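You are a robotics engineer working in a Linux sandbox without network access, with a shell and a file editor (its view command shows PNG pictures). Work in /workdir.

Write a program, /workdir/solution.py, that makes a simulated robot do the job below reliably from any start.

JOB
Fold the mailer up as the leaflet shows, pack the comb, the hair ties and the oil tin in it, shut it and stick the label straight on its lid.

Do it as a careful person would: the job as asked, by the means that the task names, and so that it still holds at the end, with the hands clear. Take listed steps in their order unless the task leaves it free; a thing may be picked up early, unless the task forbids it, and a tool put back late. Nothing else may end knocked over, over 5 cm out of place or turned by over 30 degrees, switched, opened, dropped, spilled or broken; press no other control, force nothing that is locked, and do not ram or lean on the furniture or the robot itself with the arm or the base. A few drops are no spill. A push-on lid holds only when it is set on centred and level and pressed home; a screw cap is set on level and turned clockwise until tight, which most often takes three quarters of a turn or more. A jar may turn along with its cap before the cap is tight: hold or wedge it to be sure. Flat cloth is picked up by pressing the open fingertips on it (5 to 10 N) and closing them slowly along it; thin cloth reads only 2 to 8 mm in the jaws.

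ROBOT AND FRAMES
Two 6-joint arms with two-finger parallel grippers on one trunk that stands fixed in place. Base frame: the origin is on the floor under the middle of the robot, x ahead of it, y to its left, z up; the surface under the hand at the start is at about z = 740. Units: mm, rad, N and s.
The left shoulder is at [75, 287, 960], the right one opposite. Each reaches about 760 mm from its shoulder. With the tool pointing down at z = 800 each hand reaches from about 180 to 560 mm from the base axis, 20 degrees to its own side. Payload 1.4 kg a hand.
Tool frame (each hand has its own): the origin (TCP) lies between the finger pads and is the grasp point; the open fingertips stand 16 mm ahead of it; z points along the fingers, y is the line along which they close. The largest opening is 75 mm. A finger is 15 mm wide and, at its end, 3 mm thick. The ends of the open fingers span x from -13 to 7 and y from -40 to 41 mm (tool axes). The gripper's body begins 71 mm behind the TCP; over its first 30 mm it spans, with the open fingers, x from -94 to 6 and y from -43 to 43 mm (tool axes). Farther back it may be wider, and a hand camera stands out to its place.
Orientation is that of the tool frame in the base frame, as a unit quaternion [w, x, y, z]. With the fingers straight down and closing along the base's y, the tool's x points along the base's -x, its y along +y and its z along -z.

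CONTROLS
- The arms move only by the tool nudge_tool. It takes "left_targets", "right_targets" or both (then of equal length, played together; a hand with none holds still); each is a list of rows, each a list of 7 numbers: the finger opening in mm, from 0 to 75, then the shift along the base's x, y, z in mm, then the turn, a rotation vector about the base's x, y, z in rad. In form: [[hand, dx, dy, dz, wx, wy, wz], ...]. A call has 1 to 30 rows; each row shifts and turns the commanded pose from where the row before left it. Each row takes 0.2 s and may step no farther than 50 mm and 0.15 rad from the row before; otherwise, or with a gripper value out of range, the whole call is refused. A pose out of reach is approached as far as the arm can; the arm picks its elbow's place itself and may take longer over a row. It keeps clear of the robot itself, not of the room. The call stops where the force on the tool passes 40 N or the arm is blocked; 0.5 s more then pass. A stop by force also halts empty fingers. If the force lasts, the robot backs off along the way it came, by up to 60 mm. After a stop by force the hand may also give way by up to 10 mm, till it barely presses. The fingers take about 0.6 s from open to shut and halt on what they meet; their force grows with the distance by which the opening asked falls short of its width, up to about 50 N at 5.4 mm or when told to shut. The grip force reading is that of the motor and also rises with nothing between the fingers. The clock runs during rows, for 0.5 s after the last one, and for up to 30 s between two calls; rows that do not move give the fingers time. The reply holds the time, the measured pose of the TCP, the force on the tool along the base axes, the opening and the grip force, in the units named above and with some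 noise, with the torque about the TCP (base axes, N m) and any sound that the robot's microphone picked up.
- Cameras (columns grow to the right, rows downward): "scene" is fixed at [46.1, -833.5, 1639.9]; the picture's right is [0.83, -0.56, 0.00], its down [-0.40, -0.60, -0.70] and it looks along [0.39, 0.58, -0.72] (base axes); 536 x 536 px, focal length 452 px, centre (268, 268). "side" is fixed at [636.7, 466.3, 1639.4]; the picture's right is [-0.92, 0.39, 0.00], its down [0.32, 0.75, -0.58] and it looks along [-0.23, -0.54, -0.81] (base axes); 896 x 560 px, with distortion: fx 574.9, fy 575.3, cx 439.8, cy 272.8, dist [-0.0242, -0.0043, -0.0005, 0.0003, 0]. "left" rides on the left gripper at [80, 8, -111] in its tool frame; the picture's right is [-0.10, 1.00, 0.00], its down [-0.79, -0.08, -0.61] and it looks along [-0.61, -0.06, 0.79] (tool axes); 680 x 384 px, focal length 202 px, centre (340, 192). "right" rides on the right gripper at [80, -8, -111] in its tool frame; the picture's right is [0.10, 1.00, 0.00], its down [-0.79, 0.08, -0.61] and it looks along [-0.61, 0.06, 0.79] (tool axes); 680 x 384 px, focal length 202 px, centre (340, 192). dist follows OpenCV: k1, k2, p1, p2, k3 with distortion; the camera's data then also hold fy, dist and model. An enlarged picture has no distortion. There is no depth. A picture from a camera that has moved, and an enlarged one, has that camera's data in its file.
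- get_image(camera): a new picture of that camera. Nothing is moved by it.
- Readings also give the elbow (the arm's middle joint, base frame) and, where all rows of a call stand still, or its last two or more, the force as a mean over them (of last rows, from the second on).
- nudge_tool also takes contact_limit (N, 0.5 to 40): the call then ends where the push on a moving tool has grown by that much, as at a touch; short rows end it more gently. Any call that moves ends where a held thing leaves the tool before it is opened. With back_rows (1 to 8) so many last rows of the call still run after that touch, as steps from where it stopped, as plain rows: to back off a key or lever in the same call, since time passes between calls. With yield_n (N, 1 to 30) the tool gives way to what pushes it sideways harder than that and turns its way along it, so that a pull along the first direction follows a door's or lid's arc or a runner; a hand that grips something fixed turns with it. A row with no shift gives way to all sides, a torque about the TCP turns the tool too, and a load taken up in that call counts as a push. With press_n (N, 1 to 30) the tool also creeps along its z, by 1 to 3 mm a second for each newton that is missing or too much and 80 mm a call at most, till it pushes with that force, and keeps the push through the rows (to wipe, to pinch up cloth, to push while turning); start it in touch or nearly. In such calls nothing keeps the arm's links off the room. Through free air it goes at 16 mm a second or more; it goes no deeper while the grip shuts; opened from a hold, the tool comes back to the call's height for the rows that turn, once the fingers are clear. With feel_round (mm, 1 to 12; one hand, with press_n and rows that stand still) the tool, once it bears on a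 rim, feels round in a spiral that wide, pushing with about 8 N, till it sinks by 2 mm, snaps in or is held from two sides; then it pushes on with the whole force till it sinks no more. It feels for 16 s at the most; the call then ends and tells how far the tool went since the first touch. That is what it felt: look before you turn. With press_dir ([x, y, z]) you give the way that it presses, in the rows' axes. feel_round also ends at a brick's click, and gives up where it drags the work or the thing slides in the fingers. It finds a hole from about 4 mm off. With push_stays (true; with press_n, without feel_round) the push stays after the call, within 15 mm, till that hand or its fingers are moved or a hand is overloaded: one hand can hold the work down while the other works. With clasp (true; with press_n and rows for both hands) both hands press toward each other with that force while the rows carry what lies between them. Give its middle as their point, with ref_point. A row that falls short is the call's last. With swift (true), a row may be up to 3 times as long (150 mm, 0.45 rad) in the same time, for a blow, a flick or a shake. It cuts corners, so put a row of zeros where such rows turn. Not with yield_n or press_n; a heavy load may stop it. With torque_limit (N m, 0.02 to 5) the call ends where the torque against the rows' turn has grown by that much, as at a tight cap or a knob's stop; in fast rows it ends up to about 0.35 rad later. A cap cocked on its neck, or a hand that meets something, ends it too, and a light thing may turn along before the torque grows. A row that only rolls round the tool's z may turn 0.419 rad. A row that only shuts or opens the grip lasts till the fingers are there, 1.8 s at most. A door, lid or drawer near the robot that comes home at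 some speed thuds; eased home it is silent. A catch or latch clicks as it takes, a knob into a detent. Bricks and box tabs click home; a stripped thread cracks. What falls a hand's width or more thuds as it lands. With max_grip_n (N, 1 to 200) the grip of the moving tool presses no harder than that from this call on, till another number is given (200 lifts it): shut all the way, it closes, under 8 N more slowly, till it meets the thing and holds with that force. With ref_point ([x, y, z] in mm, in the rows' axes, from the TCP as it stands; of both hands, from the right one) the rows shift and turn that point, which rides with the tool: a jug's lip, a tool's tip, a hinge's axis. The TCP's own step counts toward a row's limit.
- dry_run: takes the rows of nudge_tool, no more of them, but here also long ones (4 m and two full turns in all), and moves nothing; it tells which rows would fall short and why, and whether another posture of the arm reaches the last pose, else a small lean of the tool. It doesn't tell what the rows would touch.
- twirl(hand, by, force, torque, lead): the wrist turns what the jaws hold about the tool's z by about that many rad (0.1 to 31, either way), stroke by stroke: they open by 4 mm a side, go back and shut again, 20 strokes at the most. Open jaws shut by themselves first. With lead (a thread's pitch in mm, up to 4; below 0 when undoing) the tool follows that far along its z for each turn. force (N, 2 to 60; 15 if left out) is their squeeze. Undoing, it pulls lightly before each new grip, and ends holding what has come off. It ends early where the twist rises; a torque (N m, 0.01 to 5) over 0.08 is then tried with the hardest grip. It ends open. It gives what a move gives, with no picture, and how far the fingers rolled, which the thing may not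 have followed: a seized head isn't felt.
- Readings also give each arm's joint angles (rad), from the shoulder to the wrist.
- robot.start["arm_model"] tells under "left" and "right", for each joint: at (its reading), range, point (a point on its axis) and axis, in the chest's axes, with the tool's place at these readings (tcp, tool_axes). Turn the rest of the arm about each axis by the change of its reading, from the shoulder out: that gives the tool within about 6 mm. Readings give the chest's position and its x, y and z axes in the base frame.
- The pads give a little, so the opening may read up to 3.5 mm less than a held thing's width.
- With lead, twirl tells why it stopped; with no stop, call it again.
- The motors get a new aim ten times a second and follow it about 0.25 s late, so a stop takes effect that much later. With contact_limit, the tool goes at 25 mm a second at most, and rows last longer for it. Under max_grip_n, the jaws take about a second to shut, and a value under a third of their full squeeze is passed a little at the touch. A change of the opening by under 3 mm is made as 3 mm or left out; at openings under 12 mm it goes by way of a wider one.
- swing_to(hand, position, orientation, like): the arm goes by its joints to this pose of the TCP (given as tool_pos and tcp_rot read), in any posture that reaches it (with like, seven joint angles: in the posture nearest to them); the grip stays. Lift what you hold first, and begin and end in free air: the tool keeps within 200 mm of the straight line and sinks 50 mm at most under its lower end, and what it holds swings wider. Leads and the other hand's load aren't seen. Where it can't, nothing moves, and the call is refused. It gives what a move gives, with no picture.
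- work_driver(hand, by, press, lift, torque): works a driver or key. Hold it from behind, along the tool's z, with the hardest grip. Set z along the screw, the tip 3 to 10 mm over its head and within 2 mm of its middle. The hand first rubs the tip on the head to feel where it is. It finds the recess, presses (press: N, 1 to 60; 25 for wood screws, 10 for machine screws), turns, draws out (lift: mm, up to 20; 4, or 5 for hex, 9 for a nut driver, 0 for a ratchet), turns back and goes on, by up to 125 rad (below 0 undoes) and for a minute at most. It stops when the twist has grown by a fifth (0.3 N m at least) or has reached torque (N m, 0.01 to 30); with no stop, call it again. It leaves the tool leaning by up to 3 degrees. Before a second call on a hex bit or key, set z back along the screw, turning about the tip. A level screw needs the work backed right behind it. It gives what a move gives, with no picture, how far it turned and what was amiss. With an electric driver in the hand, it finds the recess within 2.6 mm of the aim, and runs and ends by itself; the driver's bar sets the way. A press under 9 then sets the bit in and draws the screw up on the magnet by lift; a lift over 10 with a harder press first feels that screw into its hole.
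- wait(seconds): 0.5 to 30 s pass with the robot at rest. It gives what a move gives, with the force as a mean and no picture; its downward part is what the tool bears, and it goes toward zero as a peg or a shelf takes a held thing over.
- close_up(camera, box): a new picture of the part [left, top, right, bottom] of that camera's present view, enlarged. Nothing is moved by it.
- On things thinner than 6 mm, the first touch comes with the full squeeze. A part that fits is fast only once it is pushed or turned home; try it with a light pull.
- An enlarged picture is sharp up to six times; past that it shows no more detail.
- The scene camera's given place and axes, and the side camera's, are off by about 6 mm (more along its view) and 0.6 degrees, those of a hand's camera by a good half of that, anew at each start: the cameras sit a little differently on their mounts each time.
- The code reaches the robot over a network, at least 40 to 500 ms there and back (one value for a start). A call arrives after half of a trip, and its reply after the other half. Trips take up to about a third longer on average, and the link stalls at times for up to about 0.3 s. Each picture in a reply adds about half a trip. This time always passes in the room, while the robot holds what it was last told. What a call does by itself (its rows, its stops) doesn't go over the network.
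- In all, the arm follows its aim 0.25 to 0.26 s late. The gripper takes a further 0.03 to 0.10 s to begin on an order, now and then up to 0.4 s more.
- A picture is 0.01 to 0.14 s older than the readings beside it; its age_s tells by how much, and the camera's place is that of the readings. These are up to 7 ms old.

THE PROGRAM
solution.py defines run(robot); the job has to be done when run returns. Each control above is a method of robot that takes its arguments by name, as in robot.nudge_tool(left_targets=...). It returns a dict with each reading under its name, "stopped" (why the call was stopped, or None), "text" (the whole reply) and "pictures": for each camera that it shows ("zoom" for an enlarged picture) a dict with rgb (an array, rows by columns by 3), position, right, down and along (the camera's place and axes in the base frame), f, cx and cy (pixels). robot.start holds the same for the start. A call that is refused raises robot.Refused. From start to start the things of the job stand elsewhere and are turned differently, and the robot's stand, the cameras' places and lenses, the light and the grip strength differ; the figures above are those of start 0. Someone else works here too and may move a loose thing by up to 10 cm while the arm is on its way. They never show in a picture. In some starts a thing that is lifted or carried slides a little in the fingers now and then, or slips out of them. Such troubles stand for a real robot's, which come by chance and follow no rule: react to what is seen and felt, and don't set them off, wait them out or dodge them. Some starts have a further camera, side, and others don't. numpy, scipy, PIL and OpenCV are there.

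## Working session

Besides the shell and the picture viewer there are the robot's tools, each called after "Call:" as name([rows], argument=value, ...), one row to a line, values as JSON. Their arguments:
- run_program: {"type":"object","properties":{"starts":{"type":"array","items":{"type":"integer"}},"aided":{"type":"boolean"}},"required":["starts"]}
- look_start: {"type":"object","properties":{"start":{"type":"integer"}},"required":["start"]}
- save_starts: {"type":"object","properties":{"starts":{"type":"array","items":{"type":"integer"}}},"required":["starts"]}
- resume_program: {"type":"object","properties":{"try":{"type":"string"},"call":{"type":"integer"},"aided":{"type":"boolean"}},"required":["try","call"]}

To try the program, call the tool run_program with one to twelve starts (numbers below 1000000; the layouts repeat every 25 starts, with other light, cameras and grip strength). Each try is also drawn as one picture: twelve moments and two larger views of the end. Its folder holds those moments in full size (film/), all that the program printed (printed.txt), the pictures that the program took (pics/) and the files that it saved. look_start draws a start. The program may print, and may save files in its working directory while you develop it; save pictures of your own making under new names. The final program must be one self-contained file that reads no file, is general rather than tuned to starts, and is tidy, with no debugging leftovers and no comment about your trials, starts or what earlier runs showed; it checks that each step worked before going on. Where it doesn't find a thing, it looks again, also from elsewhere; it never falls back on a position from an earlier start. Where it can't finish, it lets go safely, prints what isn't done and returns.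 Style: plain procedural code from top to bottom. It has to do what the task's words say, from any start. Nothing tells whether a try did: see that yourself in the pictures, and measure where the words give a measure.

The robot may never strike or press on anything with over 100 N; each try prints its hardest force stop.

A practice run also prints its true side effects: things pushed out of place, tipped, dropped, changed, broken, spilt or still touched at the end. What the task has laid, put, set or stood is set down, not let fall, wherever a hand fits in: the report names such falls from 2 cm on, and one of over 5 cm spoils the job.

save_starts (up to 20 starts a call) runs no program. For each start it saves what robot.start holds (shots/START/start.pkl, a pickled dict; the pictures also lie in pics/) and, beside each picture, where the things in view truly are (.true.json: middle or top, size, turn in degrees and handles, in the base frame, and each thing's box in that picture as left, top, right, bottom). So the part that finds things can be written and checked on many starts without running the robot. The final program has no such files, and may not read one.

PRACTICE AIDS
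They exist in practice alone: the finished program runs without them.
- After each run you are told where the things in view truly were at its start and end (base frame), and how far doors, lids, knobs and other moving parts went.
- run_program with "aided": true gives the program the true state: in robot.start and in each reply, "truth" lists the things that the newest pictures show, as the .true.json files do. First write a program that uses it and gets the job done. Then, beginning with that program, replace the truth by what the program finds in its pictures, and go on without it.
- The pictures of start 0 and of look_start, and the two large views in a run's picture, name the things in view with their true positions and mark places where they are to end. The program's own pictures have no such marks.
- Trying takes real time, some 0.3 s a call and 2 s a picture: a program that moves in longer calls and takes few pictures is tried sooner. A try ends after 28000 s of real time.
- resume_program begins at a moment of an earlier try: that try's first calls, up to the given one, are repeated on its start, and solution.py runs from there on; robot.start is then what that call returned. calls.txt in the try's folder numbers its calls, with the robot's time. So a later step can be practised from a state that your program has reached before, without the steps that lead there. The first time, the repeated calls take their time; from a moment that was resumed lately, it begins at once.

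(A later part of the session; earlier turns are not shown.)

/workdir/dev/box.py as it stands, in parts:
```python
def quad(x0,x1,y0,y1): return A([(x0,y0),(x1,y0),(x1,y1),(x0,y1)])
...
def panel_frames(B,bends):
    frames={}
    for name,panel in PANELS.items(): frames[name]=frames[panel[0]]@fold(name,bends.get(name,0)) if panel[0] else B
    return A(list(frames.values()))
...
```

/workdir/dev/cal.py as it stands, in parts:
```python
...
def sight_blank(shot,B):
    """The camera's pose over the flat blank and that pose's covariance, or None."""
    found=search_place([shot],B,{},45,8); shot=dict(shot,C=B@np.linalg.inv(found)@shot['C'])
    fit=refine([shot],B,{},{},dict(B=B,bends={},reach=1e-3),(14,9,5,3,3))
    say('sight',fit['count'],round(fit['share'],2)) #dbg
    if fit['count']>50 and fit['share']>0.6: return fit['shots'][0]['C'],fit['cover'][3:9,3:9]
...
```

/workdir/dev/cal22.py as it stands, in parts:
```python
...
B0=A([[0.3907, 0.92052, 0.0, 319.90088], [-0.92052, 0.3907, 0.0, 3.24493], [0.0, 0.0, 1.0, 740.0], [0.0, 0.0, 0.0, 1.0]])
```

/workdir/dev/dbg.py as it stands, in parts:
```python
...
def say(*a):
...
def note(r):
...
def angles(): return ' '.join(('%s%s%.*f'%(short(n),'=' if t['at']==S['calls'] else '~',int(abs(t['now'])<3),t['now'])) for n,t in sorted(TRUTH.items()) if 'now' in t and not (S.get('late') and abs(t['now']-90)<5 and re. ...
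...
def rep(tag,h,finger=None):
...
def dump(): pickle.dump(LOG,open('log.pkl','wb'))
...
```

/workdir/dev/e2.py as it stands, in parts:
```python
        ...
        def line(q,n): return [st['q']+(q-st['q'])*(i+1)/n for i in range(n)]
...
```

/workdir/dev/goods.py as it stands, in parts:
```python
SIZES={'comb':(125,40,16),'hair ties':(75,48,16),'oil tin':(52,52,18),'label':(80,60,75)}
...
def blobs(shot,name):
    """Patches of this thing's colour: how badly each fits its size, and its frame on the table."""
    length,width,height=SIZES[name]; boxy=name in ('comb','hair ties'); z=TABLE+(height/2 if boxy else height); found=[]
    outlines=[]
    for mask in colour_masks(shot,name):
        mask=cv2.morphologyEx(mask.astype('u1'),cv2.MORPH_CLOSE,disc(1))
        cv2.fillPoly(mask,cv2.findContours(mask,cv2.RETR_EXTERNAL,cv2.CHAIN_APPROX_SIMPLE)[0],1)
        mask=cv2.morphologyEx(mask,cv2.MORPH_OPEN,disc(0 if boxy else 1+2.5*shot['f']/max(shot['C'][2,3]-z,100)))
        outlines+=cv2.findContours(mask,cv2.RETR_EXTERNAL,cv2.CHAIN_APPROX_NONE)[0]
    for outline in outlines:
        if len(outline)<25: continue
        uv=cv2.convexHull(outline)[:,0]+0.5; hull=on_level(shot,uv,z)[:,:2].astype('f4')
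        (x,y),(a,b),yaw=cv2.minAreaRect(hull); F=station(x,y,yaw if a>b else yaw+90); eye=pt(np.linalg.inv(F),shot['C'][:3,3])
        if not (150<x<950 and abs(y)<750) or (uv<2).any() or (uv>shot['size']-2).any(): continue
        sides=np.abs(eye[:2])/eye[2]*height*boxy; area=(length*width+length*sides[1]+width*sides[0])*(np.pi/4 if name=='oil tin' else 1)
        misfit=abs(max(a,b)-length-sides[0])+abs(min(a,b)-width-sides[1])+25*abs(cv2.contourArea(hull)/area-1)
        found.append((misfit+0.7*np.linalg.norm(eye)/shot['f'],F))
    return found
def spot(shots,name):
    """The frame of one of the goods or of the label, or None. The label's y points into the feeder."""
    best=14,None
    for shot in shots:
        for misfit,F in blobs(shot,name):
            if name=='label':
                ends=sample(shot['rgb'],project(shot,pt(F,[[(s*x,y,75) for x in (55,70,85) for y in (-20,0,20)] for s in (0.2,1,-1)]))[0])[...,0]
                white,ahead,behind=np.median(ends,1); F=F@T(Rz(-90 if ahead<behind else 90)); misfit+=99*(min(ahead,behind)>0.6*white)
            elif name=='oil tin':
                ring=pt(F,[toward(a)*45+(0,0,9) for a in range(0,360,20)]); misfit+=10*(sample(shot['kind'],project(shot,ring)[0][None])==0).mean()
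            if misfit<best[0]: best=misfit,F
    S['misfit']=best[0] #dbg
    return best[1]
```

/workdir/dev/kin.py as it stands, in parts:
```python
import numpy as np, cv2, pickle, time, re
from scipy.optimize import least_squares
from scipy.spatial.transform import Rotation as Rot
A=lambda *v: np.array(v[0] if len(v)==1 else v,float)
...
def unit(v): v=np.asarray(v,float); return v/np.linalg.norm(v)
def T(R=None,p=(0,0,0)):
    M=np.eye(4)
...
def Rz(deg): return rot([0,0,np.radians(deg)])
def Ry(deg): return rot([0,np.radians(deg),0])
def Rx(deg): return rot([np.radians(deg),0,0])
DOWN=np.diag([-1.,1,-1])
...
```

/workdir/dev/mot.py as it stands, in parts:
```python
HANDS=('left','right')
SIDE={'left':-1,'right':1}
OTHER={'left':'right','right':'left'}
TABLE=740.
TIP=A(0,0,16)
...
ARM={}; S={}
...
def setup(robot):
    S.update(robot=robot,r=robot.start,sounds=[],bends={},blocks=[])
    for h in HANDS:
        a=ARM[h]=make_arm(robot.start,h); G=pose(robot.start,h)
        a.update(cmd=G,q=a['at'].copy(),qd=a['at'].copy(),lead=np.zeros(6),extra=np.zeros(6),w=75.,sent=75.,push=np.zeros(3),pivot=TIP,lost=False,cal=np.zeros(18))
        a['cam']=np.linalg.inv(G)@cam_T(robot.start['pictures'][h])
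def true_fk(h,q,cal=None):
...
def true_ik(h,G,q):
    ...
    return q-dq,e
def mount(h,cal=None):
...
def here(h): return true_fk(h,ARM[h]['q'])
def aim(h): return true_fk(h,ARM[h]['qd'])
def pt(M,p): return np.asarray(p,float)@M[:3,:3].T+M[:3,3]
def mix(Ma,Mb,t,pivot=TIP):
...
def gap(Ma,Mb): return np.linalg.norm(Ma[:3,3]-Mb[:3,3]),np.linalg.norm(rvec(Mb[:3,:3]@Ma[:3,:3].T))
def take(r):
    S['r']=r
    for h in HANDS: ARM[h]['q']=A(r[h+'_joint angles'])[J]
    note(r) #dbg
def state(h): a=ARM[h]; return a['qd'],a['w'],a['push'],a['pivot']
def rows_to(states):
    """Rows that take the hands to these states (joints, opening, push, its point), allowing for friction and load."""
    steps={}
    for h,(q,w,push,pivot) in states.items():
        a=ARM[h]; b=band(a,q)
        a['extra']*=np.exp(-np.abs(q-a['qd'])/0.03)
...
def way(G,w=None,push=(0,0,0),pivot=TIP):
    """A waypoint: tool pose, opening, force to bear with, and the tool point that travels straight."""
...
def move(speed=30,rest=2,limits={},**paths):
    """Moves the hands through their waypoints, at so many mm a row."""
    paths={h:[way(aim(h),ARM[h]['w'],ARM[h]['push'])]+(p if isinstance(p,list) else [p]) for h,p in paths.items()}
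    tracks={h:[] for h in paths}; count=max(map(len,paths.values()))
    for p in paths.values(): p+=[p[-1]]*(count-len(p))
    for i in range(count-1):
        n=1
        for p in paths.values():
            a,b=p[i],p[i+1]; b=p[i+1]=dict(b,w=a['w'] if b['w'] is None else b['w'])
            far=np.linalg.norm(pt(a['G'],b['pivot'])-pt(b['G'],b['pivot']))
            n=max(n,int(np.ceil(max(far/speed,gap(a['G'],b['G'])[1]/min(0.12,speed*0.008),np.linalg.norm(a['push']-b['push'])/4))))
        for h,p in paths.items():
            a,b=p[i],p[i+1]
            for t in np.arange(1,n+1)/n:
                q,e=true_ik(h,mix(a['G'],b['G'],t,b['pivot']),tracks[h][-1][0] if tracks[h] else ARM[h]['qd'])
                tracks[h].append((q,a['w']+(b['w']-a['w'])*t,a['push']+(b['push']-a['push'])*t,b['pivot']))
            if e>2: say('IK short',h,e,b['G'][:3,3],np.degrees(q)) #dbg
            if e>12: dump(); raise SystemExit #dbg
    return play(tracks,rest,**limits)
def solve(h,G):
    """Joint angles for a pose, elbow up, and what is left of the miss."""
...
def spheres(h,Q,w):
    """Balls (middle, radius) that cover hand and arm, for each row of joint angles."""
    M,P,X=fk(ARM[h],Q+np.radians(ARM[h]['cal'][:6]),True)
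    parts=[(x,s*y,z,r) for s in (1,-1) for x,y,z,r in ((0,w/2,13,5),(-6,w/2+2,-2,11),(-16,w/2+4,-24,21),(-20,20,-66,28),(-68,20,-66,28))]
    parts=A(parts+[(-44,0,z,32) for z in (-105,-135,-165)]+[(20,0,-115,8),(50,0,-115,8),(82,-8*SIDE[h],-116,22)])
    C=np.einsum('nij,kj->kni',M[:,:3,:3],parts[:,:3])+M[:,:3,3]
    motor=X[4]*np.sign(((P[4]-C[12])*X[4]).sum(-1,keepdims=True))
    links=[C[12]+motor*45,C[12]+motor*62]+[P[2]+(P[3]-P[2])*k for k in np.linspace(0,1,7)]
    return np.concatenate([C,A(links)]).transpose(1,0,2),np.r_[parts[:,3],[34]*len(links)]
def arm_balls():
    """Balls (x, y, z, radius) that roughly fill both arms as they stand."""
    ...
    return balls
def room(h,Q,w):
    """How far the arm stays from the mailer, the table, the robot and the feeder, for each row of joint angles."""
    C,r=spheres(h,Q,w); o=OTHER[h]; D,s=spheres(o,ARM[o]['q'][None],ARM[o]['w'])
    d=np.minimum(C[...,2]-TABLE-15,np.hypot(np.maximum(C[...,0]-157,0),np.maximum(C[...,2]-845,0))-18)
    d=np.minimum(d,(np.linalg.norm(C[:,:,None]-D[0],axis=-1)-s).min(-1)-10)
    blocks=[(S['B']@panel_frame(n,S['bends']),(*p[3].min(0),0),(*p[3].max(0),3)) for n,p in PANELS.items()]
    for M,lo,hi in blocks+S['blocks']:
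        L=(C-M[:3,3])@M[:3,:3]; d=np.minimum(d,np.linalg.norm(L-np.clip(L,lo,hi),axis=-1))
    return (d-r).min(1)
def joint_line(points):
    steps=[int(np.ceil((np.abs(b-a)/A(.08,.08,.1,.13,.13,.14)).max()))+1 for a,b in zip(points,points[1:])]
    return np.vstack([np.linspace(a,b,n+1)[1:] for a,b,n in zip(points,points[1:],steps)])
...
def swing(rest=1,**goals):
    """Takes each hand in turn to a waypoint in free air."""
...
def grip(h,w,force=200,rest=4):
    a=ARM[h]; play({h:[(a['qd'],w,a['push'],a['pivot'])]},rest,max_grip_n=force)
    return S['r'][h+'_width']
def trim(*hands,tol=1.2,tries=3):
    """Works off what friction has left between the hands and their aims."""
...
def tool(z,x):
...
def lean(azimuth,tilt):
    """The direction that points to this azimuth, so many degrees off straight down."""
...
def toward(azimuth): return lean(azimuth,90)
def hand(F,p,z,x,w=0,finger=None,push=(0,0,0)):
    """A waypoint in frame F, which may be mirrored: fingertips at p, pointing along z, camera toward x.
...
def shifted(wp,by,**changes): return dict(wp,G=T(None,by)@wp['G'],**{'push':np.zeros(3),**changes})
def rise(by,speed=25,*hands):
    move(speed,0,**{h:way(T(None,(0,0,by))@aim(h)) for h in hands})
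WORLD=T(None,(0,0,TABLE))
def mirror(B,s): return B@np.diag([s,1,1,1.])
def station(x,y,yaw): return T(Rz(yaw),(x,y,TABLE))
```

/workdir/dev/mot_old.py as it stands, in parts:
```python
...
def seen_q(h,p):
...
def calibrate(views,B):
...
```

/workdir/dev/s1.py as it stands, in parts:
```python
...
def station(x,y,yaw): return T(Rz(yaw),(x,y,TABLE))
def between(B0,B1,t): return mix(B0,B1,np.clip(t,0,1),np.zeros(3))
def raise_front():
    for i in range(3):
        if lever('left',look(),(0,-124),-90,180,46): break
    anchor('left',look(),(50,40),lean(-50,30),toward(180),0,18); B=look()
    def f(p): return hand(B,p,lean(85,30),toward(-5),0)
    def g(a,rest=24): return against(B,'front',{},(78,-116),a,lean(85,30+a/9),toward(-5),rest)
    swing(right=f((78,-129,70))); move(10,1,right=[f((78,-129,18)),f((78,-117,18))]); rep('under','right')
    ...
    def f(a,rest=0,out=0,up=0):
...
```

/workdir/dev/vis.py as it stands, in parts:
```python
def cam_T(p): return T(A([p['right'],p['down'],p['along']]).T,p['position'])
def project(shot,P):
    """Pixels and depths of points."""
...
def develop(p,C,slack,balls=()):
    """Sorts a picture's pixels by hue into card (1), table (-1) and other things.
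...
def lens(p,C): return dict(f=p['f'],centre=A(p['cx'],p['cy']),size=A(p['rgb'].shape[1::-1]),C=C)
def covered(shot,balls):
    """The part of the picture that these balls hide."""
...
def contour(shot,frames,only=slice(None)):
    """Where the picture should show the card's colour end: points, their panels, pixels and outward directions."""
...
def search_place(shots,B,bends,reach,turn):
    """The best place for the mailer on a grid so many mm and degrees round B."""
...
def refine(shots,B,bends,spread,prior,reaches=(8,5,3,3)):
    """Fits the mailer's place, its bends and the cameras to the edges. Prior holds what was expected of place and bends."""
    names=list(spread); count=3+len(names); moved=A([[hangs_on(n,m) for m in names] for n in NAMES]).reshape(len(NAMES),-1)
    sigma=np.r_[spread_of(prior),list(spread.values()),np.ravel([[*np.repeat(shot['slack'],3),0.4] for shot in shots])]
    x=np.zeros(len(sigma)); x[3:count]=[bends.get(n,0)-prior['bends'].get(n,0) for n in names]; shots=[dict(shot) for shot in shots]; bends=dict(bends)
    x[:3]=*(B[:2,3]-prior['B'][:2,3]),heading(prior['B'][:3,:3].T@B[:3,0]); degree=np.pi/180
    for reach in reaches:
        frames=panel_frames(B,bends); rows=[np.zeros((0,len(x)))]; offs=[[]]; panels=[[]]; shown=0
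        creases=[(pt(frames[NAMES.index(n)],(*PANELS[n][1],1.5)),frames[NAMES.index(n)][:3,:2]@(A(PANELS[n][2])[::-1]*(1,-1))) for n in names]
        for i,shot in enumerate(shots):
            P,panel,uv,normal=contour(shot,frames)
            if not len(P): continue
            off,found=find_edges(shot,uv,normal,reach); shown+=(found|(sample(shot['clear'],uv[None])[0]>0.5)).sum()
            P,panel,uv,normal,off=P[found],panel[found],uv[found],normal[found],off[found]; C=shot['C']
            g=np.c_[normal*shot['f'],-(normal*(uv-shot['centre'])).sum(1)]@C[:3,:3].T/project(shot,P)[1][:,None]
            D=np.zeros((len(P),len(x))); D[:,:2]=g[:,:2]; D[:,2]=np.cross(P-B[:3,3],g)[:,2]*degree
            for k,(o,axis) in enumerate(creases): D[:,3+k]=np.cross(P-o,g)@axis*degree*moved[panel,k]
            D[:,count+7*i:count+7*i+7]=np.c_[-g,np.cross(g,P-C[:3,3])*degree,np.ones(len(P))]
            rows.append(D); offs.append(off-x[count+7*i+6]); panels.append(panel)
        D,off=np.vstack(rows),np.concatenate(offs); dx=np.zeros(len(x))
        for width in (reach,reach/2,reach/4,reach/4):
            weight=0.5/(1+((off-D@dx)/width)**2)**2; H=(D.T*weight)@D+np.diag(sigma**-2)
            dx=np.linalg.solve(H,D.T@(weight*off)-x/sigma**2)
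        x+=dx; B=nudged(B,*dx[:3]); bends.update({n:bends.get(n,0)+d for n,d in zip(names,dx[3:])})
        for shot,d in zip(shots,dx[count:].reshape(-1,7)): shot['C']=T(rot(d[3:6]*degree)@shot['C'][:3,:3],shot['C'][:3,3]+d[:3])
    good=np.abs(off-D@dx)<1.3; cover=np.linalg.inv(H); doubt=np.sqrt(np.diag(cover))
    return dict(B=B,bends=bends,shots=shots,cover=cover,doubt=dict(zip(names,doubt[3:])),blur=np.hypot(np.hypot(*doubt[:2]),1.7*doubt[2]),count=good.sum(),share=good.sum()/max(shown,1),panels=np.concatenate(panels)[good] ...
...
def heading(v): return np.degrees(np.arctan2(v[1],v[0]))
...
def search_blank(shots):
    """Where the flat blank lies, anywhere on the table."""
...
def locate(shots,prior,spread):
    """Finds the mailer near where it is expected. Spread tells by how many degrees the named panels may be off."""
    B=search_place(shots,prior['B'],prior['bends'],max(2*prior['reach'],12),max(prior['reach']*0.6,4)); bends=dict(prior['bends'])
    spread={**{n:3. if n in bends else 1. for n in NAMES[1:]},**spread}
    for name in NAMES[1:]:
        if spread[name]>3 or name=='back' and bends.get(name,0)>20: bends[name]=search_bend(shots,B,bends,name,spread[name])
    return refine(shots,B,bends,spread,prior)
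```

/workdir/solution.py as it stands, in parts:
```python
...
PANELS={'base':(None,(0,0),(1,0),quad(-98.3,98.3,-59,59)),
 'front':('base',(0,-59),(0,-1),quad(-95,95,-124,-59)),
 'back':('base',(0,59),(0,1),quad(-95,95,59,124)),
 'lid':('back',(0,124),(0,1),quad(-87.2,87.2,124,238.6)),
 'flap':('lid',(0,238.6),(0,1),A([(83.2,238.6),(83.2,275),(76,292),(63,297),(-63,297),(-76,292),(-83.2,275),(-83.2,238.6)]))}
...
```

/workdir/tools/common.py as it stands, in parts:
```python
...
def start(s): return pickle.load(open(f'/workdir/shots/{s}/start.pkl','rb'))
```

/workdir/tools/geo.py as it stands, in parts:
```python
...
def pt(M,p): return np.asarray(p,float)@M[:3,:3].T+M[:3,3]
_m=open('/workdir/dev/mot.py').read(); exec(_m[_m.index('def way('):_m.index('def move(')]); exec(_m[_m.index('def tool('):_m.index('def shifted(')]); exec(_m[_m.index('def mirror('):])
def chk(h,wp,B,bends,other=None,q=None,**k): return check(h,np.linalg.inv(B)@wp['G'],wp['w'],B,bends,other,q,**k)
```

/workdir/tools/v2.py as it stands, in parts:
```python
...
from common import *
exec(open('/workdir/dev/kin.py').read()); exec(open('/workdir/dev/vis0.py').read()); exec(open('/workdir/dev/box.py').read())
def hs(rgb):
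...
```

```bash
cd /workdir; tail -16 runs/064_start22/solution.py; echo; tail -12 runs/065_start22/solution.py | cut -c1-260; grep -h "heard" runs/069_start22/out.txt | head -3; grep -E "light|z[0-9]+ d|squeezed|eased|open|pressed" runs/069_start22/out.txt | cut -c1-200; tail -30 runs/061_start22/out.txt | cut -c1-190 | sed 's/  */ /g'
```

```text
    for k in ((72,102,30,30,0,14,0,1),(80,95,30,30,0,30,0,2)): move(4,2,**{h:f(*k)}); rep('shut %d %d'%k[:2],h)
    G=mirror(S['B'],SIDE[o]); move(8,0,**{o:[strip(G,70),strip(G,110,0,30)]})
    move(4,2,**{h:[f(90,90,30,30,0,34,0,3),f(90,90,30,30,0,34,0,12)]}); rep('home',h); hold(8); rep('held',h)
    lift_off(h); rep('off',h); hold(8); rep('later',h)
def lab(tag):
    t=TRUTH['label']; say(tag,{k:v for k,v in t.items() if k not in('name','size')},S['r']['right_width'],pt(here('right'),TIP),S['r']['right_ft_force'])
def steps():
    h='right'; L=tpose('label'); az=50
    def f(back,up,w): return hand(L,A(-12,-24,75+up)-toward(az)*back,lean(az,57),toward(az-90),w)
    swing(left=way(T(Rz(40)@DOWN,(260,480,960))))
    swing(right=f(30,5,34)); move(8,2,right=f(0,0,34)); trim(h); lab('round'); zoom('scene',pt(L,(0,-20,75)),70); zoom('side',pt(L,(0,-20,75)),70)
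    grip(h,0,200,3); lab('pinch'); zoom('side',pt(L,(0,-20,75)),70)
    move(5,1,right=f(3,20,0)); lab('lift'); zoom('side',pt(L,(0,-20,85)),70)
    move(8,1,right=f(0,90,0)); lab('up'); zoom('side',pt(L,(0,-10,150)),70); zoom('scene',pt(L,(0,-10,150)),70); shot('right'); mark('L')
def run(robot):
    resume(robot,BLOB); S['late']=1; steps(); dump()

    h='right'; o='left'; az=50; B=look(); L=B@T(None,(20,0,66)); tip=A(-12,-24,0); reach=(A(30,40,0)-tip)@toward(az)
    def f(a,up=0,w=0,back=0): return hand(L,tip+toward(az)*(reach*(1-np.cos(np.radians(a)))-back)+(0,0,reach*np.sin(np.radians(a))+up),lean(az,57),toward(az-90),w)
    def d(x,y,z,force=0,w=0): return hand(L,(x,y,z),lean(-40,25),toward(140),w,push=(0,0,-force))
    rise(30,15,h); move(15,1,right=f(35,50)); move(8,2,right=f(35,8)); trim(h); rep('hover',h); lab('hover')
    swing(left=hand(L,(-10,70,120),lean(-80,15),toward(120),75)); shot(o); zoom('scene',pt(L,(0,0,10)),80)
    move(3,2,right=[f(a) for a in (35,28,20,12,6)]); rep('laid',h); lab('laid'); shot(o); zoom('scene',pt(L,(0,0,10)),80)
    swing(left=d(12,22,50)); move(8,1,left=d(12,22,8)); move(3,2,left=[d(12,22,2),d(12,22,1,8)]); rep('pressed',o); lab('pressed'); mark('M')
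    grip(h,7,200,2); lab('open'); zoom('scene',pt(L,(0,0,10)),80)
    move(4,2,right=f(6,6,7,30)); lab('out'); zoom('scene',pt(L,(0,0,10)),80)
    move(10,1,right=f(6,50,7,70)); lab('away'); lift_off(o); lab('free'); zoom('scene',pt(L,(0,0,10)),80); mark('N')
def run(robot):
    resume(robot,BLOB); S['late']=1; steps(); dump()
253/507 squeezed r [ 85 -19  43] e [-7  1  7] F [-3  0  0] w 8.5 57 o [-1  3 -1] B [-13   5   1] fw=85 lbe=-12 llw=10 lid=2.5 rbe=90 rfe=90 riw=110 row=90 rwt=70
254/509 light r [ 85 -18  43] e [-10   2   7] F [-4  2  2] w 9.2 10 o [-1  3 -1] B [-13   5   1] fw=85 lbe=-12 llw=10 lid=2.5 rbe=90 rfe=90 riw=110 row=90 rwt=70
255/510 z34 d5 r [ 85 -19  42] e [-10   1   8] F [-2  0 11] w 9.2 10 o [-1  3 -1] B [-13   5   1] fw=85 lbe=-12 llw=10 lid=2.5 rbe=90 rfe=90 riw=110 row=90 rwt=70
256/511 z31 d10 r [ 86 -19  40] e [-9  1  9] F [ 1 -2 17] w 9.4 11 o [-1  3 -1] B [-13   5   1] fw=85 lbe=-12 llw=10 lid=2.5 rbe=90 rfe=90 riw=108 row=90 rwt=72
257/513 z28 d13 r [ 96 -27   6] e [  1  -7 -22] F [-2  1  7] w 9.4 5 o [-1  3 -1] B [-2  2  0] bw=91 fw=85 lbe=-12 llw=10 rbe=90 rfe=90 riw=103 row=90 rwt=77
258/514 z24 d16 r [ 97 -28   4] e [  2  -8 -20] F [-1  0 14] w 9.4 4 o [-1  3 -1] B [-2  2  0] bw=91 fw=85 lbe=-12 llw=10 rbe=90 rfe=90 riw=104 row=90 rwt=77
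259/516 z20 d18 r [ 96 -28   4] e [  1  -8 -16] F [ 0  1 16] w 9.4 4 o [-1  3 -1] B [-2  2  0] bw=91 fw=85 lbe=-12 llw=10 rbe=90 rfe=90 riw=104 row=90 rwt=77
260/518 z15 d20 r [ 97 -28   3] e [  2  -8 -12] F [-1 -1 21] w 9.4 4 o [-1  3 -1] B [-2  2  0] bw=91 fw=85 lbe=-12 llw=10 rbe=90 rfe=90 riw=104 row=90 rwt=77
262/521 eased r [ 96 -28   5] e [-1  0  2] F [ 2 -1  5] w 14.2 0 o [-1  2 -1] B [-1  2  0] bw=91 fw=85 lbe=-12 llw=10 rbe=90 rfe=90 riw=104 row=90 rwt=76
263/522 open r [ 99 -27   5] e [2 1 3] F [ 2 -1  6] w 24.1 0 o [-1  3 -1] B [-2  2  0] bw=91 fw=85 lbe=-12 llw=10 rbe=90 rfe=90 riw=104 row=90 rwt=75
393/1029 dragged r [ 59 -64 41] e [ 1 -3 -2] F [-1 -3 0] w 2.5 57 o [ 0 -1 1] B [-1 -1 -1] bw=89 fw=90 rlw=101
399/1043 anchor r [ 94 -16 66] e [ 3 -2 -2] F [ 1 -2 26] w 0.0 38 o [0 1 3] B [0 0 0] bw=89 fw=90 rlw=101
402/1052 pinch l [-55 61 215] e [ 0 0 -2] F [1 1 7] w 2.2 57 o [ 3 -2 -3] B [0 0 0] bw=89 fw=90 llw=102 rlw=101
403/1058 bent l [-56 22 183] e [-1 -3 0] F [-1 -1 2] w 2.2 57 o [ 4 -2 -2] B [0 0 0] fw=90 llw=102 lid=2.3 rlw=101 tf=86
404/1065 held l [-57 22 182] e [-2 -3 0] F [-1 -1 1] w 2.2 57 o [ 3 -2 -2] B [0 0 0] fw=90 llw=102 lid=2.3 rlw=101 tf=86
407/1070 off l [-83 -2 232] e [ 4 -1 -1] F [ 0 0 -1] w 30.1 0 o [ 3 -1 -2] B [0 1 0] bw=90 fw=90 llw=102 rlw=101 tf=49
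407/1070 MARK F
409/1078 at l [ -4 56 191] e [ 1 -2 1] F [4 3 0] w 63.2 0 o [ 3 -2 -3] B [0 0 0] bw=90 fw=90 llw=102 rlw=101 tf=50
410/1082 shut 15 64 l [ -4 22 180] e [1 1 3] F [2 2 3] w 60.1 0 o [ 3 -2 -3] B [0 0 0] bw=91 fw=90 llw=101 lid=13 rlw=101 tf=66
411/1086 shut 26 80 l [ -4 -1 161] e [ 1 -2 3] F [3 2 4] w 60.1 1 o [ 3 -2 -3] B [0 0 0] fw=90 llw=101 lid=26 rlw=101 tf=79
412/1088 shut 34 98 l [ -6 -1 141] e [-1 7 1] F [ 2 -2 2] w 52.4 1 o [ 3 -2 -3] B [0 0 0] fw=90 llw=101 lid=24 rlw=101 tf=111
413/1091 shut 38 113 l [ -6 -6 135] e [-1 3 4] F [-2 -3 6] w 45.0 1 o [ 3 -1 -2] B [0 0 0] fw=90 llw=101 lid=31 rlw=101 tf=115
415/1099 shut 52 114 l [ -5 -17 117] e [0 6 6] F [-1 -3 3] w 45.2 2 o [ 3 0 -2] B [ 1 3 -2] fw=90 llw=101 lid=47 rlw=101 tf=115
416/1100 STOPPED stopped in row 1 (left hand): the held thing left the tool; the commanded pose is now the measured one
417/1108 shut 61 114 l [ -5 -20 106] e [ 0 10 8] F [ 0 -3 3] w 42.1 1 o [ 2 2 -2] B [ 2 8 -4] fw=90 llw=101 lid=56 rlw=101 tf=114
418/1110 shut 67 112 l [ -5 -22 98] e [ 0 11 10] F [-1 -3 4] w 40.5 1 o [ 3 2 -2] B [ 2 8 -4] fw=90 llw=101 lid=62 rlw=101 tf=115
418/1110 MARK in
419/1114 shut 72 102 l [ -3 -34 93] e [ 3 10 9] F [-1 1 2] w 52.2 1 o [ 3 2 -2] B [ 2 8 -4] fw=89 llw=101 lid=65 rlw=101 tf=104
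420/1116 shut 80 95 l [ -4 -48 74] e [1 8 3] F [0 1 3] w 67.9 0 o [ 2 2 -2] B [ 2 8 -4] fw=89 llw=101 lid=77 rlw=101 tf=100
422/1122 home l [-10 -53 47] e [-5 5 -6] F [ 3 -1 10] w 71.3 3 o [ 1 -3 -3] B [ 1 8 -5] fw=89 llw=101 lid=91 rlw=101 tf=88
423/1131 held l [-12 -52 46] e [-7 6 -7] F [ 1 0 10] w 71.3 3 o [ 2 -1 -1] B [ 1 8 -5] fw=89 llw=101 lid=91 rlw=101 tf=88
425/1134 off l [ -1 -57 130] e [4 2 4] F [ 0 0 -1] w 70.9 0 o [ 2 -1 -1] B [-1 6 -5] fw=89 llw=101 lid=91 rlw=101 tf=88
426/1142 later l [ -4 -56 130] e [1 3 4] F [-1 -1 -2] w 70.9 0 o [ 3 -1 0] B [-1 6 -5] fw=89 llw=101 lid=91 rlw=101 tf=88
430/1152 MARK S
```

```bash
cd /workdir; mkdir -p old; mv dev/e[0-9]*.py dev/vis0.py dev/mot_old.py dev/blob.py dev/s1.py dev/s2.py old/; cp dev/dbg.py old/dbg.py; cp dev/mot.py old/mot1.py
python3 - <<'E'
import re
s=open('dev/mot.py').read()
s=s.replace("""    S.update(robot=robot,r=robot.start,sounds=[],bends={},blocks=[])
""","""    first={name:lens(p,cam_T(p)) for name,p in robot.start['pictures'].items()}
    S.update(robot=robot,r=robot.start,clicks=0,B=None,bends={},blocks=[],goods={},lenses=first,fixes={},slack={})
""")
s=s.replace("lost=False,cal=np.zeros(18))","lost=False,cal=np.zeros(18),load=[])")
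s=s.replace("""    for h in HANDS: ARM[h]['q']=A(r[h+'_joint angles'])[J]
    note(r) #dbg
""","""    for h in HANDS: ARM[h]['q']=A(r[h+'_joint angles'])[J]
    S['clicks']+=sum(line.count('click') for line in r['text'].splitlines() if line.startswith('heard'))
    note(r)
def hold(seconds): take(S['robot'].wait(seconds=seconds))
def width(h): return S['r'][h+'_width']
def insist(holds,trouble):
    if not holds: raise RuntimeError(trouble)
""")
s=s.replace("""            if e>2: say('IK short',h,e,b['G'][:3,3],np.degrees(q)) #dbg
            if e>12: dump(); raise SystemExit #dbg
""","""            if e>2: say('IK short',h,e,b['G'][:3,3],np.degrees(q)) #dbg
            insist(e<20,f'the {h} hand cannot reach its work')
""")
s=s.replace("""        if e>12: dump(); raise SystemExit #dbg
""","""        insist(e<20,f'the {h} hand cannot reach its work')
""")
s=s.replace("""    return np.concatenate([C,A(links)]).transpose(1,0,2),np.r_[parts[:,3],[34]*len(links)]""","""    return np.concatenate([C,A(links)]).transpose(1,0,2),np.r_[parts[:,3],[34]*len(links)]""")
s=s.replace("(82,-8*SIDE[h],-116,22)])","(82,-8*SIDE[h],-116,22)]+ARM[h]['load'])")
a=s.index("def room("); b=s.index("def joint_line")
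s=s[:a]+'''def distance(C,blocks):
    """How far points are from the robot's platform and from these blocks (frame, low corner, high corner)."""
    d=np.hypot(np.maximum(C[...,0]-157,0),np.maximum(C[...,2]-845,0))-18
    for M,lo,hi in blocks:
        L=(C-M[:3,3])@M[:3,:3]; d=np.minimum(d,np.linalg.norm(L-np.clip(L,lo,hi),axis=-1))
    return d
def room(h,Q,w):
    """How far the arm stays from the mailer, the table, the robot and the feeder, for each row of joint angles."""
    C,r=spheres(h,Q,w); o=OTHER[h]; D,s=spheres(o,ARM[o]['q'][None],ARM[o]['w'])
    card=[] if S['B'] is None else [(M,(*p[3].min(0),0),(*p[3].max(0),3)) for M,p in zip(panel_frames(S['B'],S['bends']),PANELS.values())]
    d=np.minimum(distance(C,card+S['blocks']),C[...,2]-TABLE-15)
    return (np.minimum(d,(np.linalg.norm(C[:,:,None]-D[0],axis=-1)-s).min(-1)-10)-r).min(1)
def reachable(h,*waypoints):
    """Whether the arm gets to these waypoints with its joints off their stops, clear of the platform and the feeder."""
    a=ARM[h]
    for wp in waypoints:
        outward=unit((wp['G'][:3,3]-a['pt'][0])*(1,1,0)); q,e=solve(h,wp['G'])
        if e>1 or np.minimum(q-a['lo'],a['hi']-q).min()<0.07 or true_ik(h,T(None,outward*12)@wp['G'],q)[1]>1: return False
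        C,r=spheres(h,q[None],wp['w'] or 0)
        if (distance(C,S['blocks'])-r)[0,10:].min()<10: return False
    return True
'''+s[b:]
s=s.replace("""    return S['r'][h+'_width']
def trim""","""    return width(h)
def trim""")
s=s.replace("""def rise(by,speed=25,*hands):
    move(speed,0,**{h:way(T(None,(0,0,by))@aim(h)) for h in hands})
""","""def rise(by,speed,*hands): move(speed,0,**{h:way(T(None,(0,0,by))@aim(h)) for h in hands})
def lift_off(*hands,by=70): rise(4,8,*hands); rise(by,20,*hands)
""")
s+='''def between(B0,B1,t): return mix(B0,B1,np.clip(t,0,1),np.zeros(3))
def offset(F0,F1):
    """How far apart two frames on the table are, in mm and degrees."""
    return np.linalg.norm(F1[:2,3]-F0[:2,3]),abs(heading(F0[:3,:3].T@F1[:3,0]))
REST={'left':way(T(Rz(-20)@DOWN,(300,330,960))),'right':way(T(Rz(20)@DOWN,(280,-300,960)))}
def withdraw(*hands): swing(**{h:REST[h] for h in hands})
'''
open('dev/mot.py','w').write(s)
s=open('dev/vis.py').read()
s=s.replace("spread={**{n:3. if n in bends else 1. for n in NAMES[1:]},**spread}","spread={**{n:3. if abs(bends.get(n,0))>2 else 1. for n in NAMES[1:]},**spread}")
s=s.replace("[*np.repeat(shot['slack'],3),0.4]","[*np.repeat(shot['slack'],3),0.4]")
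open('dev/vis.py','w').write(s)
s=open('dev/goods.py').read()
s=s.replace('''def spot(shots,name):
    """The frame of one of the goods or of the label, or None. The label's y points into the feeder."""''','''def spot(shots,name,near=None):
    """The frame of one of the goods or of the label, or None. The label's y points into the feeder."""''')
s=s.replace("            if misfit<best[0]: best=misfit,F","            if misfit<best[0] and (near is None or offset(near,F)[0]<140): best=misfit,F")
s=s.replace("length,width,height=SIZES[name]","length,breadth,height=SIZES[name]").replace("length*width+length*sides[1]+width*sides[0]","length*breadth+length*sides[1]+breadth*sides[0]").replace("min(a,b)-width","min(a,b)-breadth")
open('dev/goods.py','w').write(s)
E
cat > dev/see.py <<'E'
def camera_pose(name):
    """Where a camera is now, as far as is known."""
    return here(name)@mount(name) if name in HANDS else S['fixes'].get(name,np.eye(4))@S['lenses'][name]['C']
def snap(name,points=None,margin=0):
    """One camera's picture, sorted by hue: a close-up of these points, or its whole view. None if they are out of view."""
    view=dict(S['lenses'][name],C=camera_pose(name)); box=[0,0,*view['size']]
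    if points is not None:
        uv,depth=project(view,(np.reshape(points,(-1,1,3))+np.vstack([np.eye(3),-np.eye(3)])*margin).reshape(-1,3))
        uv=np.clip(uv[depth>10],0,view['size'])
        if not len(uv) or np.ptp(uv,axis=0).min()<24: return None
        box=[*uv.min(0),*uv.max(0)]
    reply=S['robot'].close_up(camera=name,box=[int(v) for v in box]); p=reply['pictures']['zoom']; note(reply,name)
    if name in HANDS: q=seen_q(name,p); C,slack=true_fk(name,q)@mount(name),(15,4)
    else: q=None; C,slack=S['fixes'].get(name,np.eye(4))@cam_T(p),(6,.6)
    return dict(develop(p,C,S['slack'].get(name,slack),arm_balls()),name=name,q=q)
def snaps(points=None,margin=0,names=None):
    return [shot for shot in (snap(name,points,margin) for name in names or S['lenses']) if shot]
def corners(B,bends):
    """The corners of all panels."""
    return np.vstack([pt(M,np.c_[p[3],0*p[3][:,0]]) for M,p in zip(panel_frames(B,bends),PANELS.values())])
def in_sight(name,frames):
    """How many of the mailer's edge points the arms leave in a camera's view."""
    view=dict(S['lenses'][name],C=camera_pose(name)); uv=contour(view,frames)[2].astype(int)
    return (covered(view,arm_balls())[uv[:,1],uv[:,0]]==0).sum()
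def peer(h,point,turn):
    """Takes a free hand to where its camera looks at a point, so many degrees round from its own side."""
    back=heading(ARM[h]['pt'][0]-point)+turn
    for height in (170,220,270):
        g=way(T(tool((0,0,-1),toward(back)),point+toward(back)*(0.7*height)+(0,0,height)))
        if reachable(h,g) and room(h,solve(h,g['G'])[0][None],ARM[h]['w'])[0]>25: return swing(3,**{h:g})
def look(expected={},free=(),reach=8):
    """Finds the mailer's place and bends. Expected gives a guess and its spread for the panels that have just been bent.
    Where the pictures leave doubt it looks more widely, and then from elsewhere with the free hands."""
    bends={**S['bends'],**{n:guess for n,(guess,_) in expected.items()}}; spread={n:wide for n,(_,wide) in expected.items()}
    points=np.vstack([corners(S['B'],{**bends,**{n:bends[n]+k*spread[n] for n in spread}}) for k in (-2,0,2)]); best=None
    for h,turn in [(None,0)]+[(h,turn) for turn in (0,40,-40) for h in free]:
        if h: peer(h,pt(S['B'],(0,20,30)),turn)
        names=[name for name in S['lenses'] if in_sight(name,panel_frames(S['B'],bends))>10]
        for wide in (reach,55):
            fit=locate(snaps(points,20+2*wide,names),dict(B=S['B'],bends=bends,reach=wide),spread); saw(fit,spread,wide)
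            sound=fit['share']>0.64 and fit['count']>40 and fit['blur']<3
            if sound: break
        if sound: best=fit
        if sound and all(fit['doubt'][n]<4 for n in spread): break
    insist(best or not free,'the mailer is not to be seen')
    if best: S['B'],bends=best['B'],{n:angle*(abs(angle)>2) for n,angle in best['bends'].items()}
    S['bends']=bends
    return S['B']
def bend(name,guess,spread,*free):
    """Looks how far a panel is bent."""
    look({name:(guess,spread)},free)
    return S['bends'][name]
def find(name,near=None,free=('left',)):
    """The frame of one of the goods or of the label. It looks where the thing was, then all round, then from elsewhere."""
    F=None
    for margin in (90,190) if near is not None else ():
        F=spot(snaps(pt(near,(0,0,SIZES[name][2])),margin),name,near)
        if F is not None: return found(name,F)
    spots=((520,-330),(480,-150),(650,0)) if name=='label' else ((380,280),(600,300),(600,60),(400,480))
    for x,y in ((0,0),*spots):
        for h in free if x else (): peer(h,A(x,y,TABLE),0)
        F=spot(snaps(A(x,y,TABLE),240) if x else snaps(),name)
        if F is not None: return found(name,F)
    raise RuntimeError(f'the {name} is not to be seen')
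VIEWS=((0,0,0,380,60,900),(-45,0,0,350,-30,860),(-120,0,0,390,0,840),(-90,-40,0,400,160,840),(-60,-40,0,350,30,820),(0,-30,0,420,0,830),(0,0,-40,350,0,830),(50,0,0,330,130,860))
def find_blank():
    """Finds the flat blank roughly, with cameras that are not yet measured in."""
    for turn in (None,0,40):
        for h in HANDS if turn is not None else (): peer(h,A(400,0,TABLE),turn)
        shots=snaps(); B=search_blank(shots); fits=[]
        for shot in shots:
            place=search_place([shot],B,{},45,8); fits.append(refine([shot],place,{},{},dict(B=place,bends={},reach=20),(9,5,3)))
        fits=[fit for fit in fits if fit['count']>60 and fit['share']>0.6]
        say('blank',B[:2,3],heading(B[:3,0]),[(f['shots'][0]['name'],int(f['count']),f['B'][:2,3].round().tolist()) for f in fits])
        if fits: return min(fits,key=lambda fit:fit['blur'])['B']
    raise RuntimeError('the blank is not to be seen')
def view_blank(h):
    """Shows the blank to one hand's camera from all sides."""
    s=-SIDE[h]; middle=pt(S['B'],(0,80,0)); shots=[snap(h)]
    shift=A(np.clip((middle[0]-420)*0.6,-30,50),np.clip(middle[1]*0.5,-50,50),0)
    for yaw,pitch,roll,x,y,z in VIEWS:
        g=way(T(Rz(yaw*s)@Ry(pitch)@Rx(roll*s)@DOWN,A(x,y*s,z)+shift))
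        for up in (0,25,50):
            q,miss=solve(h,shifted(g,(0,0,up))['G'])
            if miss<3 and room(h,q[None],75)[0]>20: swing(4,**{h:shifted(g,(0,0,up))}); shots.append(snap(h)); break
    withdraw(h)
    return shots
def measure_in():
    """Learns from the flat blank how the arms and the cameras truly stand. Tells whether that has worked."""
    fixed=snaps(corners(S['B'],{}),60,[name for name in S['lenses'] if name not in HANDS]); shots=view_blank('right')+view_blank('left')
    for _ in range(2):
        sights=[(shot,sight_blank(dict(shot,C=true_fk(shot['name'],shot['q'])@mount(shot['name'])),S['B'])) for shot in shots]
        views=[(shot['name'],shot['q'],*sight) for shot,sight in sights if sight]
        if min(sum(view[0]==h for view in views) for h in HANDS)<3: return False
        S['B']=calibrate(views,S['B'])
    S['slack'].update(left=(1.5,.35),right=(1.5,.35))
    for shot in fixed:
        sight=sight_blank(shot,S['B']); name=shot['name']
        if sight: S['fixes'][name]=sight[0]@np.linalg.inv(shot['C'])@S['fixes'].get(name,np.eye(4)); S['slack'][name]=(.4,.04)
    before=S['B']; tie_truth(len(views))
    return offset(before,look(free=HANDS))[0]<5
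def find_feeder(near=None):
    """Finds the label, and marks the feeder and the leaflet behind it as places to keep away from."""
    L=S['label']=find('label',near,('right',)); x,y=L[:2,3]
    S['blocks']=[(L,(-62,-18,0),(62,104,78)),(L,(-30,-40,72),(30,0,78)),(WORLD,(x+150,-900,0),(1200,y+200,330))]
def survey():
    """Finds the blank, the label and the goods, and measures the robot in."""
    withdraw(*HANDS); S['B']=find_blank(); find_feeder(); withdraw(*HANDS)
    if not measure_in():
        S['slack'].clear(); S['B']=find_blank(); withdraw(*HANDS); insist(measure_in(),'the cameras do not agree')
    find_feeder(S['label']); withdraw('right')
    for name in GOODS: S['goods'][name]=find(name)
E
cat > dev/j1.py <<'E'
GOODS={'comb':(560,(0,3),0),'hair ties':(340,(30,-13),5),'oil tin':(440,(-42,-14),6)}
def footprint(name,F):
    """Points that fill a thing's outline on the table."""
    length,breadth,_=SIZES[name]; grid=np.mgrid[-1:1:9j,-1:1:5j].reshape(2,-1).T
    if name=='oil tin': grid=grid/np.maximum(np.linalg.norm(grid,axis=1,keepdims=True),1)
    return pt(F,np.c_[grid*(length,breadth)/2,0*grid[:,0]])[:,:2]
def elbow_room(name,F):
    """How far a thing at F would lie from the other goods and from the mailer."""
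    others=[footprint(other,G) for other,G in S['goods'].items() if other!=name]
    card=[pt(M,np.c_[RIM,0*RIM_PANEL][RIM_PANEL==k])[:,:2] for k,M in enumerate(panel_frames(S['B'],S['bends']))]
    return cdist(footprint(name,F),np.vstack(others+card)).min()
def radial(h,F): return heading(F[:3,3]-ARM[h]['pt'][0])
def round_thing(F,tilt,z=7,w=75): return hand(F,(2,0,z),lean(0,tilt),toward(180),w)
def grasp(name,F,tilts):
    """The thing's frame, turned away from the left arm, and the first of these tilts at which that arm can take it; or None."""
    if name=='oil tin': F=station(*F[:2,3],radial('left',F))
    elif F[:3,0]@toward(radial('left',F))<0: F=F@T(Rz(180))
    return next(((F,tilt) for tilt in tilts if reachable('left',round_thing(F,tilt),round_thing(F,tilt,80))),None)
def holds_thing(name): return abs(width('left')-SIZES[name][1]+1.5)<6
def take_up(name,tilts):
    """Lifts one of the goods a little with the left hand. Gives its frame and the hand's tilt, or None if it is out of reach."""
    for _ in range(8):
        plan=grasp(name,S['goods'][name],tilts)
        if plan is None: return None
        swing(3,left=round_thing(*plan,80)); S['goods'][name]=find(name,plan[0]); closer=grasp(name,S['goods'][name],plan[1:])
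        if closer is None or np.any(A(offset(plan[0],closer[0]))>15) or gap(aim('left'),round_thing(*plan,80)['G'])[0]>5: continue
        move(12,3,left=[round_thing(*closer,45),round_thing(*closer)]); trim('left')
        if pt(here('left'),TIP)[2]<TABLE+13: grip('left',0,15,6)
        rep('got '+name,'left')
        if holds_thing(name): rise(30,10,'left')
        if holds_thing(name): return closer
        grip('left',75); rise(80,20,'left'); S['goods'][name]=find(name,closer[0])
    raise RuntimeError(f'the {name} will not stay in the hand')
TILTS=(22,10,32,0,40,-15)
def draw_in(name):
    """Draws a thing that lies too far off nearer, under one fingertip."""
    F=S['goods'][name]; az=radial('left',F); top=SIZES[name][2]
    def tip(F,tilt,z,push=(0,0,0)): return hand(WORLD,(*F[:2,3],z),lean(az,tilt),toward(az+(180 if tilt<45 else 90)),0,push=push)
    tilt=next((tilt for tilt in (25,38,48,56,62) if reachable('left',tip(F,tilt,top),tip(F,tilt,top+45))),None)
    insist(tilt,f'the {name} is out of reach')
    def fine(F1): return min(elbow_room(name,between(F,F1,t)) for t in (.3,.6,1))>min(12,elbow_room(name,F)-3)
    ends=[T(None,toward(az+180+turn)*far)@F for far in (50,80,110,140,170) for turn in (0,-25,25,-50,50)]
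    F1=next((F1 for F1 in ends if fine(F1) and grasp(name,T(None,toward(az)*20)@F1,(32,22))),ends[10])
    swing(3,left=tip(F,tilt,top+45)); S['goods'][name]=find(name,F)
    if offset(F,S['goods'][name])[0]>12: return
    pull=unit(F1[:3,3]-F[:3,3])*2.5-(0,0,4); rep('draw %d'%offset(F,F1)[0],'left')
    move(8,2,left=[tip(F,tilt,top+6),tip(F,tilt,top,(0,0,-4))]); move(8,2,left=tip(F1,tilt,top,pull)); rep('drawn','left')
    lift_off('left',by=45); S['goods'][name]=find(name,F1)
def parked(name):
    F=S['goods'][name]
    return footprint(name,F)[:,1].min()>395 and elbow_room(name,F)>18 and grasp(name,F,TILTS[:1]) is not None
def berth(name,tilt):
    """A free place for a thing, to the left of the work."""
    places=[station(x,y,yaw) for x in range(330,600,15) for y in (450,475) for yaw in (10,35)]
    places.sort(key=lambda F:abs(F[0,3]-GOODS[name][0])+2*F[1,3]+heading(F[:3,0]))
    for F in places:
        if elbow_room(name,F)>26 and reachable('left',round_thing(F,tilt)) and grasp(name,F,TILTS[:1]): return F
    raise RuntimeError(f'there is no room to put the {name} aside')
def put_aside(name,F,tilt):
    """Carries the thing in the left hand low over the table to a free place."""
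    F1=S['goods'][name]=berth(name,tilt)
    move(20,0,left=round_thing(F1,tilt,37,0))
    if not holds_thing(name): grip('left',75); rise(60,20,'left'); S['goods'][name]=find(name); return
    move(8,2,left=round_thing(F1,tilt,6,0)); rep('set '+name,'left'); grip('left',75,200,2); rise(75,25,'left'); S['goods'][name]=find(name,F1)
def park(name):
    for _ in range(6):
        if parked(name): return
        plan=take_up(name,TILTS)
        if plan: put_aside(name,*plan)
        else: draw_in(name)
    insist(parked(name),f'the {name} is in the way')
def clear_table():
    """Puts the goods aside, within the left hand's reach."""
    for name in sorted(GOODS,key=lambda name:999*(grasp(name,S['goods'][name],TILTS) is None)-S['goods'][name][1,3]): park(name)
HOLDS=[(s*x,y) for s in (1,-1) for x,y in ((110,20),(110,-20),(195,0),(120,90),(120,-90),(55,180))]+[(0,-90),(0,20),(0,140),(0,215)]
def on_blank(h,B,p,z,push=(0,0,0)): return hand(WORLD,pt(B,(*p,z-TABLE)),lean(90*SIDE[h],15),toward(180+60*SIDE[h]),0,push=push)
def plan_slide(B,B1):
    """A point on the blank for each hand, by which they can slide it from B to B1; or None."""
    path=[between(B,B1,t) for t in np.linspace(0,1,6)]
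    if min(distance(corners(F,{})*(1,1,0)+(0,0,900),[(T(None,(0,0,150))@M,lo,hi) for M,lo,hi in S['blocks']]).min() for F in path[1:])<-18: return None
    tracks={p:A([pt(F,(*p,0)) for F in path]) for p in HOLDS}
    def strain(h,p): return np.abs(np.linalg.norm((tracks[p]-ARM[h]['pt'][0])[:,:2],axis=1)-370).max()
    fit={h:[p for p in HOLDS if strain(h,p)<150 and reachable(h,*(on_blank(h,F,p,3) for F in (B,B1)))] for h in HANDS}
    pairs=[(a,b) for a in fit['left'] for b in fit['right'] if (tracks[a]-tracks[b])[:,1].min()>140 and math.dist(a,b)>180]
    return min((dict(zip(HANDS,pair)) for pair in pairs),key=lambda holds:sum(strain(*item) for item in holds.items()),default=None)
def off_feeder(B,B1):
    """Whether the flat blank gets from B to B1 without coming nearer to the feeder than it may."""
    def apart(F): return min(cv2.pointPolygonTest(pt(M,np.c_[quad(lo[0],hi[0],lo[1],hi[1]),np.zeros(4)])[:,:2].astype('f4'),tuple(p[:2]),True)*-1 for M,lo,hi in S['blocks'][::2] for p in corners(F,{}))
    return min(apart(between(B,B1,t)) for t in np.linspace(0.2,1,5))>min(20,apart(B)-2)
def slide(goal):
    """Slides the flat blank to a place under two fingertips, in as many stages as that takes."""
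    for _ in range(9):
        B=look(free=HANDS); far,turn=offset(B,goal)
        if far<10 and turn<4: return
        stages=[T(None,(0,aside,0))@between(B,goal,share) for share in (1,.6,.4,.25,.15) for aside in (0,50)[:1+(share<1)] if share*turn<70]
        B1,holds=next(((B1,holds) for B1 in stages if off_feeder(B,B1) and (holds:=plan_slide(B,B1))),(None,None))
        insist(holds,'the blank cannot be slid into place'); say('slide',B[:2,3],heading(B[:3,0]),B1[:2,3],heading(B1[:3,0]),holds)
        def drawn(h,t):
            F,p=between(B,B1,t),holds[h]
            return on_blank(h,F,p,3,3.5*unit(pt(between(B,B1,t+.05),(*p,0))-pt(between(B,B1,t-.05),(*p,0)))-(0,0,5))
        swing(**{h:on_blank(h,B,holds[h],70) for h in HANDS})
        if offset(B,look())[0]>10: continue
        move(12,2,**{h:[on_blank(h,B,holds[h],6),on_blank(h,B,holds[h],3,(0,0,-5))] for h in HANDS})
        move(8,3,**{h:[drawn(h,t) for t in np.linspace(0,1,6)] for h in HANDS})
        move(15,0,**{h:[on_blank(h,B1,holds[h],4),on_blank(h,B1,holds[h],100)] for h in HANDS}); S['B']=B1; look(reach=18)
    raise RuntimeError('the blank will not slide into place')
E
python3 - <<'E'
s=open('/workdir/dev/j1.py').read()
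a=s.index("    if min(distance(corners"); b=s.index("    tracks={p:")
s=s[:a]+s[b:]
a=s.index("    def apart(F):"); b=s.index("    return min(apart(")
s=s[:a]+"    def apart(F): return distance(corners(F,{}),S['blocks'][::2],False).min()\n"+s[b:]
s=s.replace("distance(corners(F,{}),S['blocks'][::2],False)","distance(corners(F,{}),S['blocks'][::2])")
open('/workdir/dev/j1.py','w').write(s)
s=open('/workdir/dev/mot.py').read()
a=s.index("def distance("); b=s.index("def room(")
s=s[:a]+'''PLATFORM=np.eye(4),(-500,-900,0),(175,900,863)
def distance(C,blocks):
    """How far points are from these blocks (frame, low corner, high corner)."""
    local=[((C-M[:3,3])@M[:3,:3],lo,hi) for M,lo,hi in blocks]
    return np.min([np.linalg.norm(L-np.clip(L,lo,hi),axis=-1) for L,lo,hi in local],0)
'''+s[b:]
s=s.replace("PLATFORM=np.eye(4),(-500,-900,0),(175,900,863)","PLATFORM=np.eye(4),(-500,-900,0),(157,900,845)")
s=s.replace("d=np.minimum(distance(C,card+S['blocks']),C[...,2]-TABLE-15)","d=np.min([distance(C,[PLATFORM])-18,distance(C,[PLATFORM]+card+S['blocks']),C[...,2]-TABLE-15],0)")
s=s.replace("if (distance(C,S['blocks'])-r)[0,10:].min()<10: return False","if (np.minimum(distance(C,[PLATFORM])-18,distance(C,[PLATFORM]+S['blocks']))-r)[0,10:].min()<10: return False")
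open('/workdir/dev/mot.py','w').write(s)
s=open('/workdir/dev/kin.py').read()
s=s.replace("import numpy as np, cv2, pickle, time, re\n","import math\nimport re\nimport cv2\nimport numpy as np\n").replace("from scipy.spatial.transform","from scipy.spatial.distance import cdist\nfrom scipy.spatial.transform")
open('/workdir/dev/kin.py','w').write(s)
E
grep -h "heard" runs/056_start22/out.txt | head -3
```

```text
195/508 SOUND heard: click, click []
195/508 TEXT ['heard: click, click']
```

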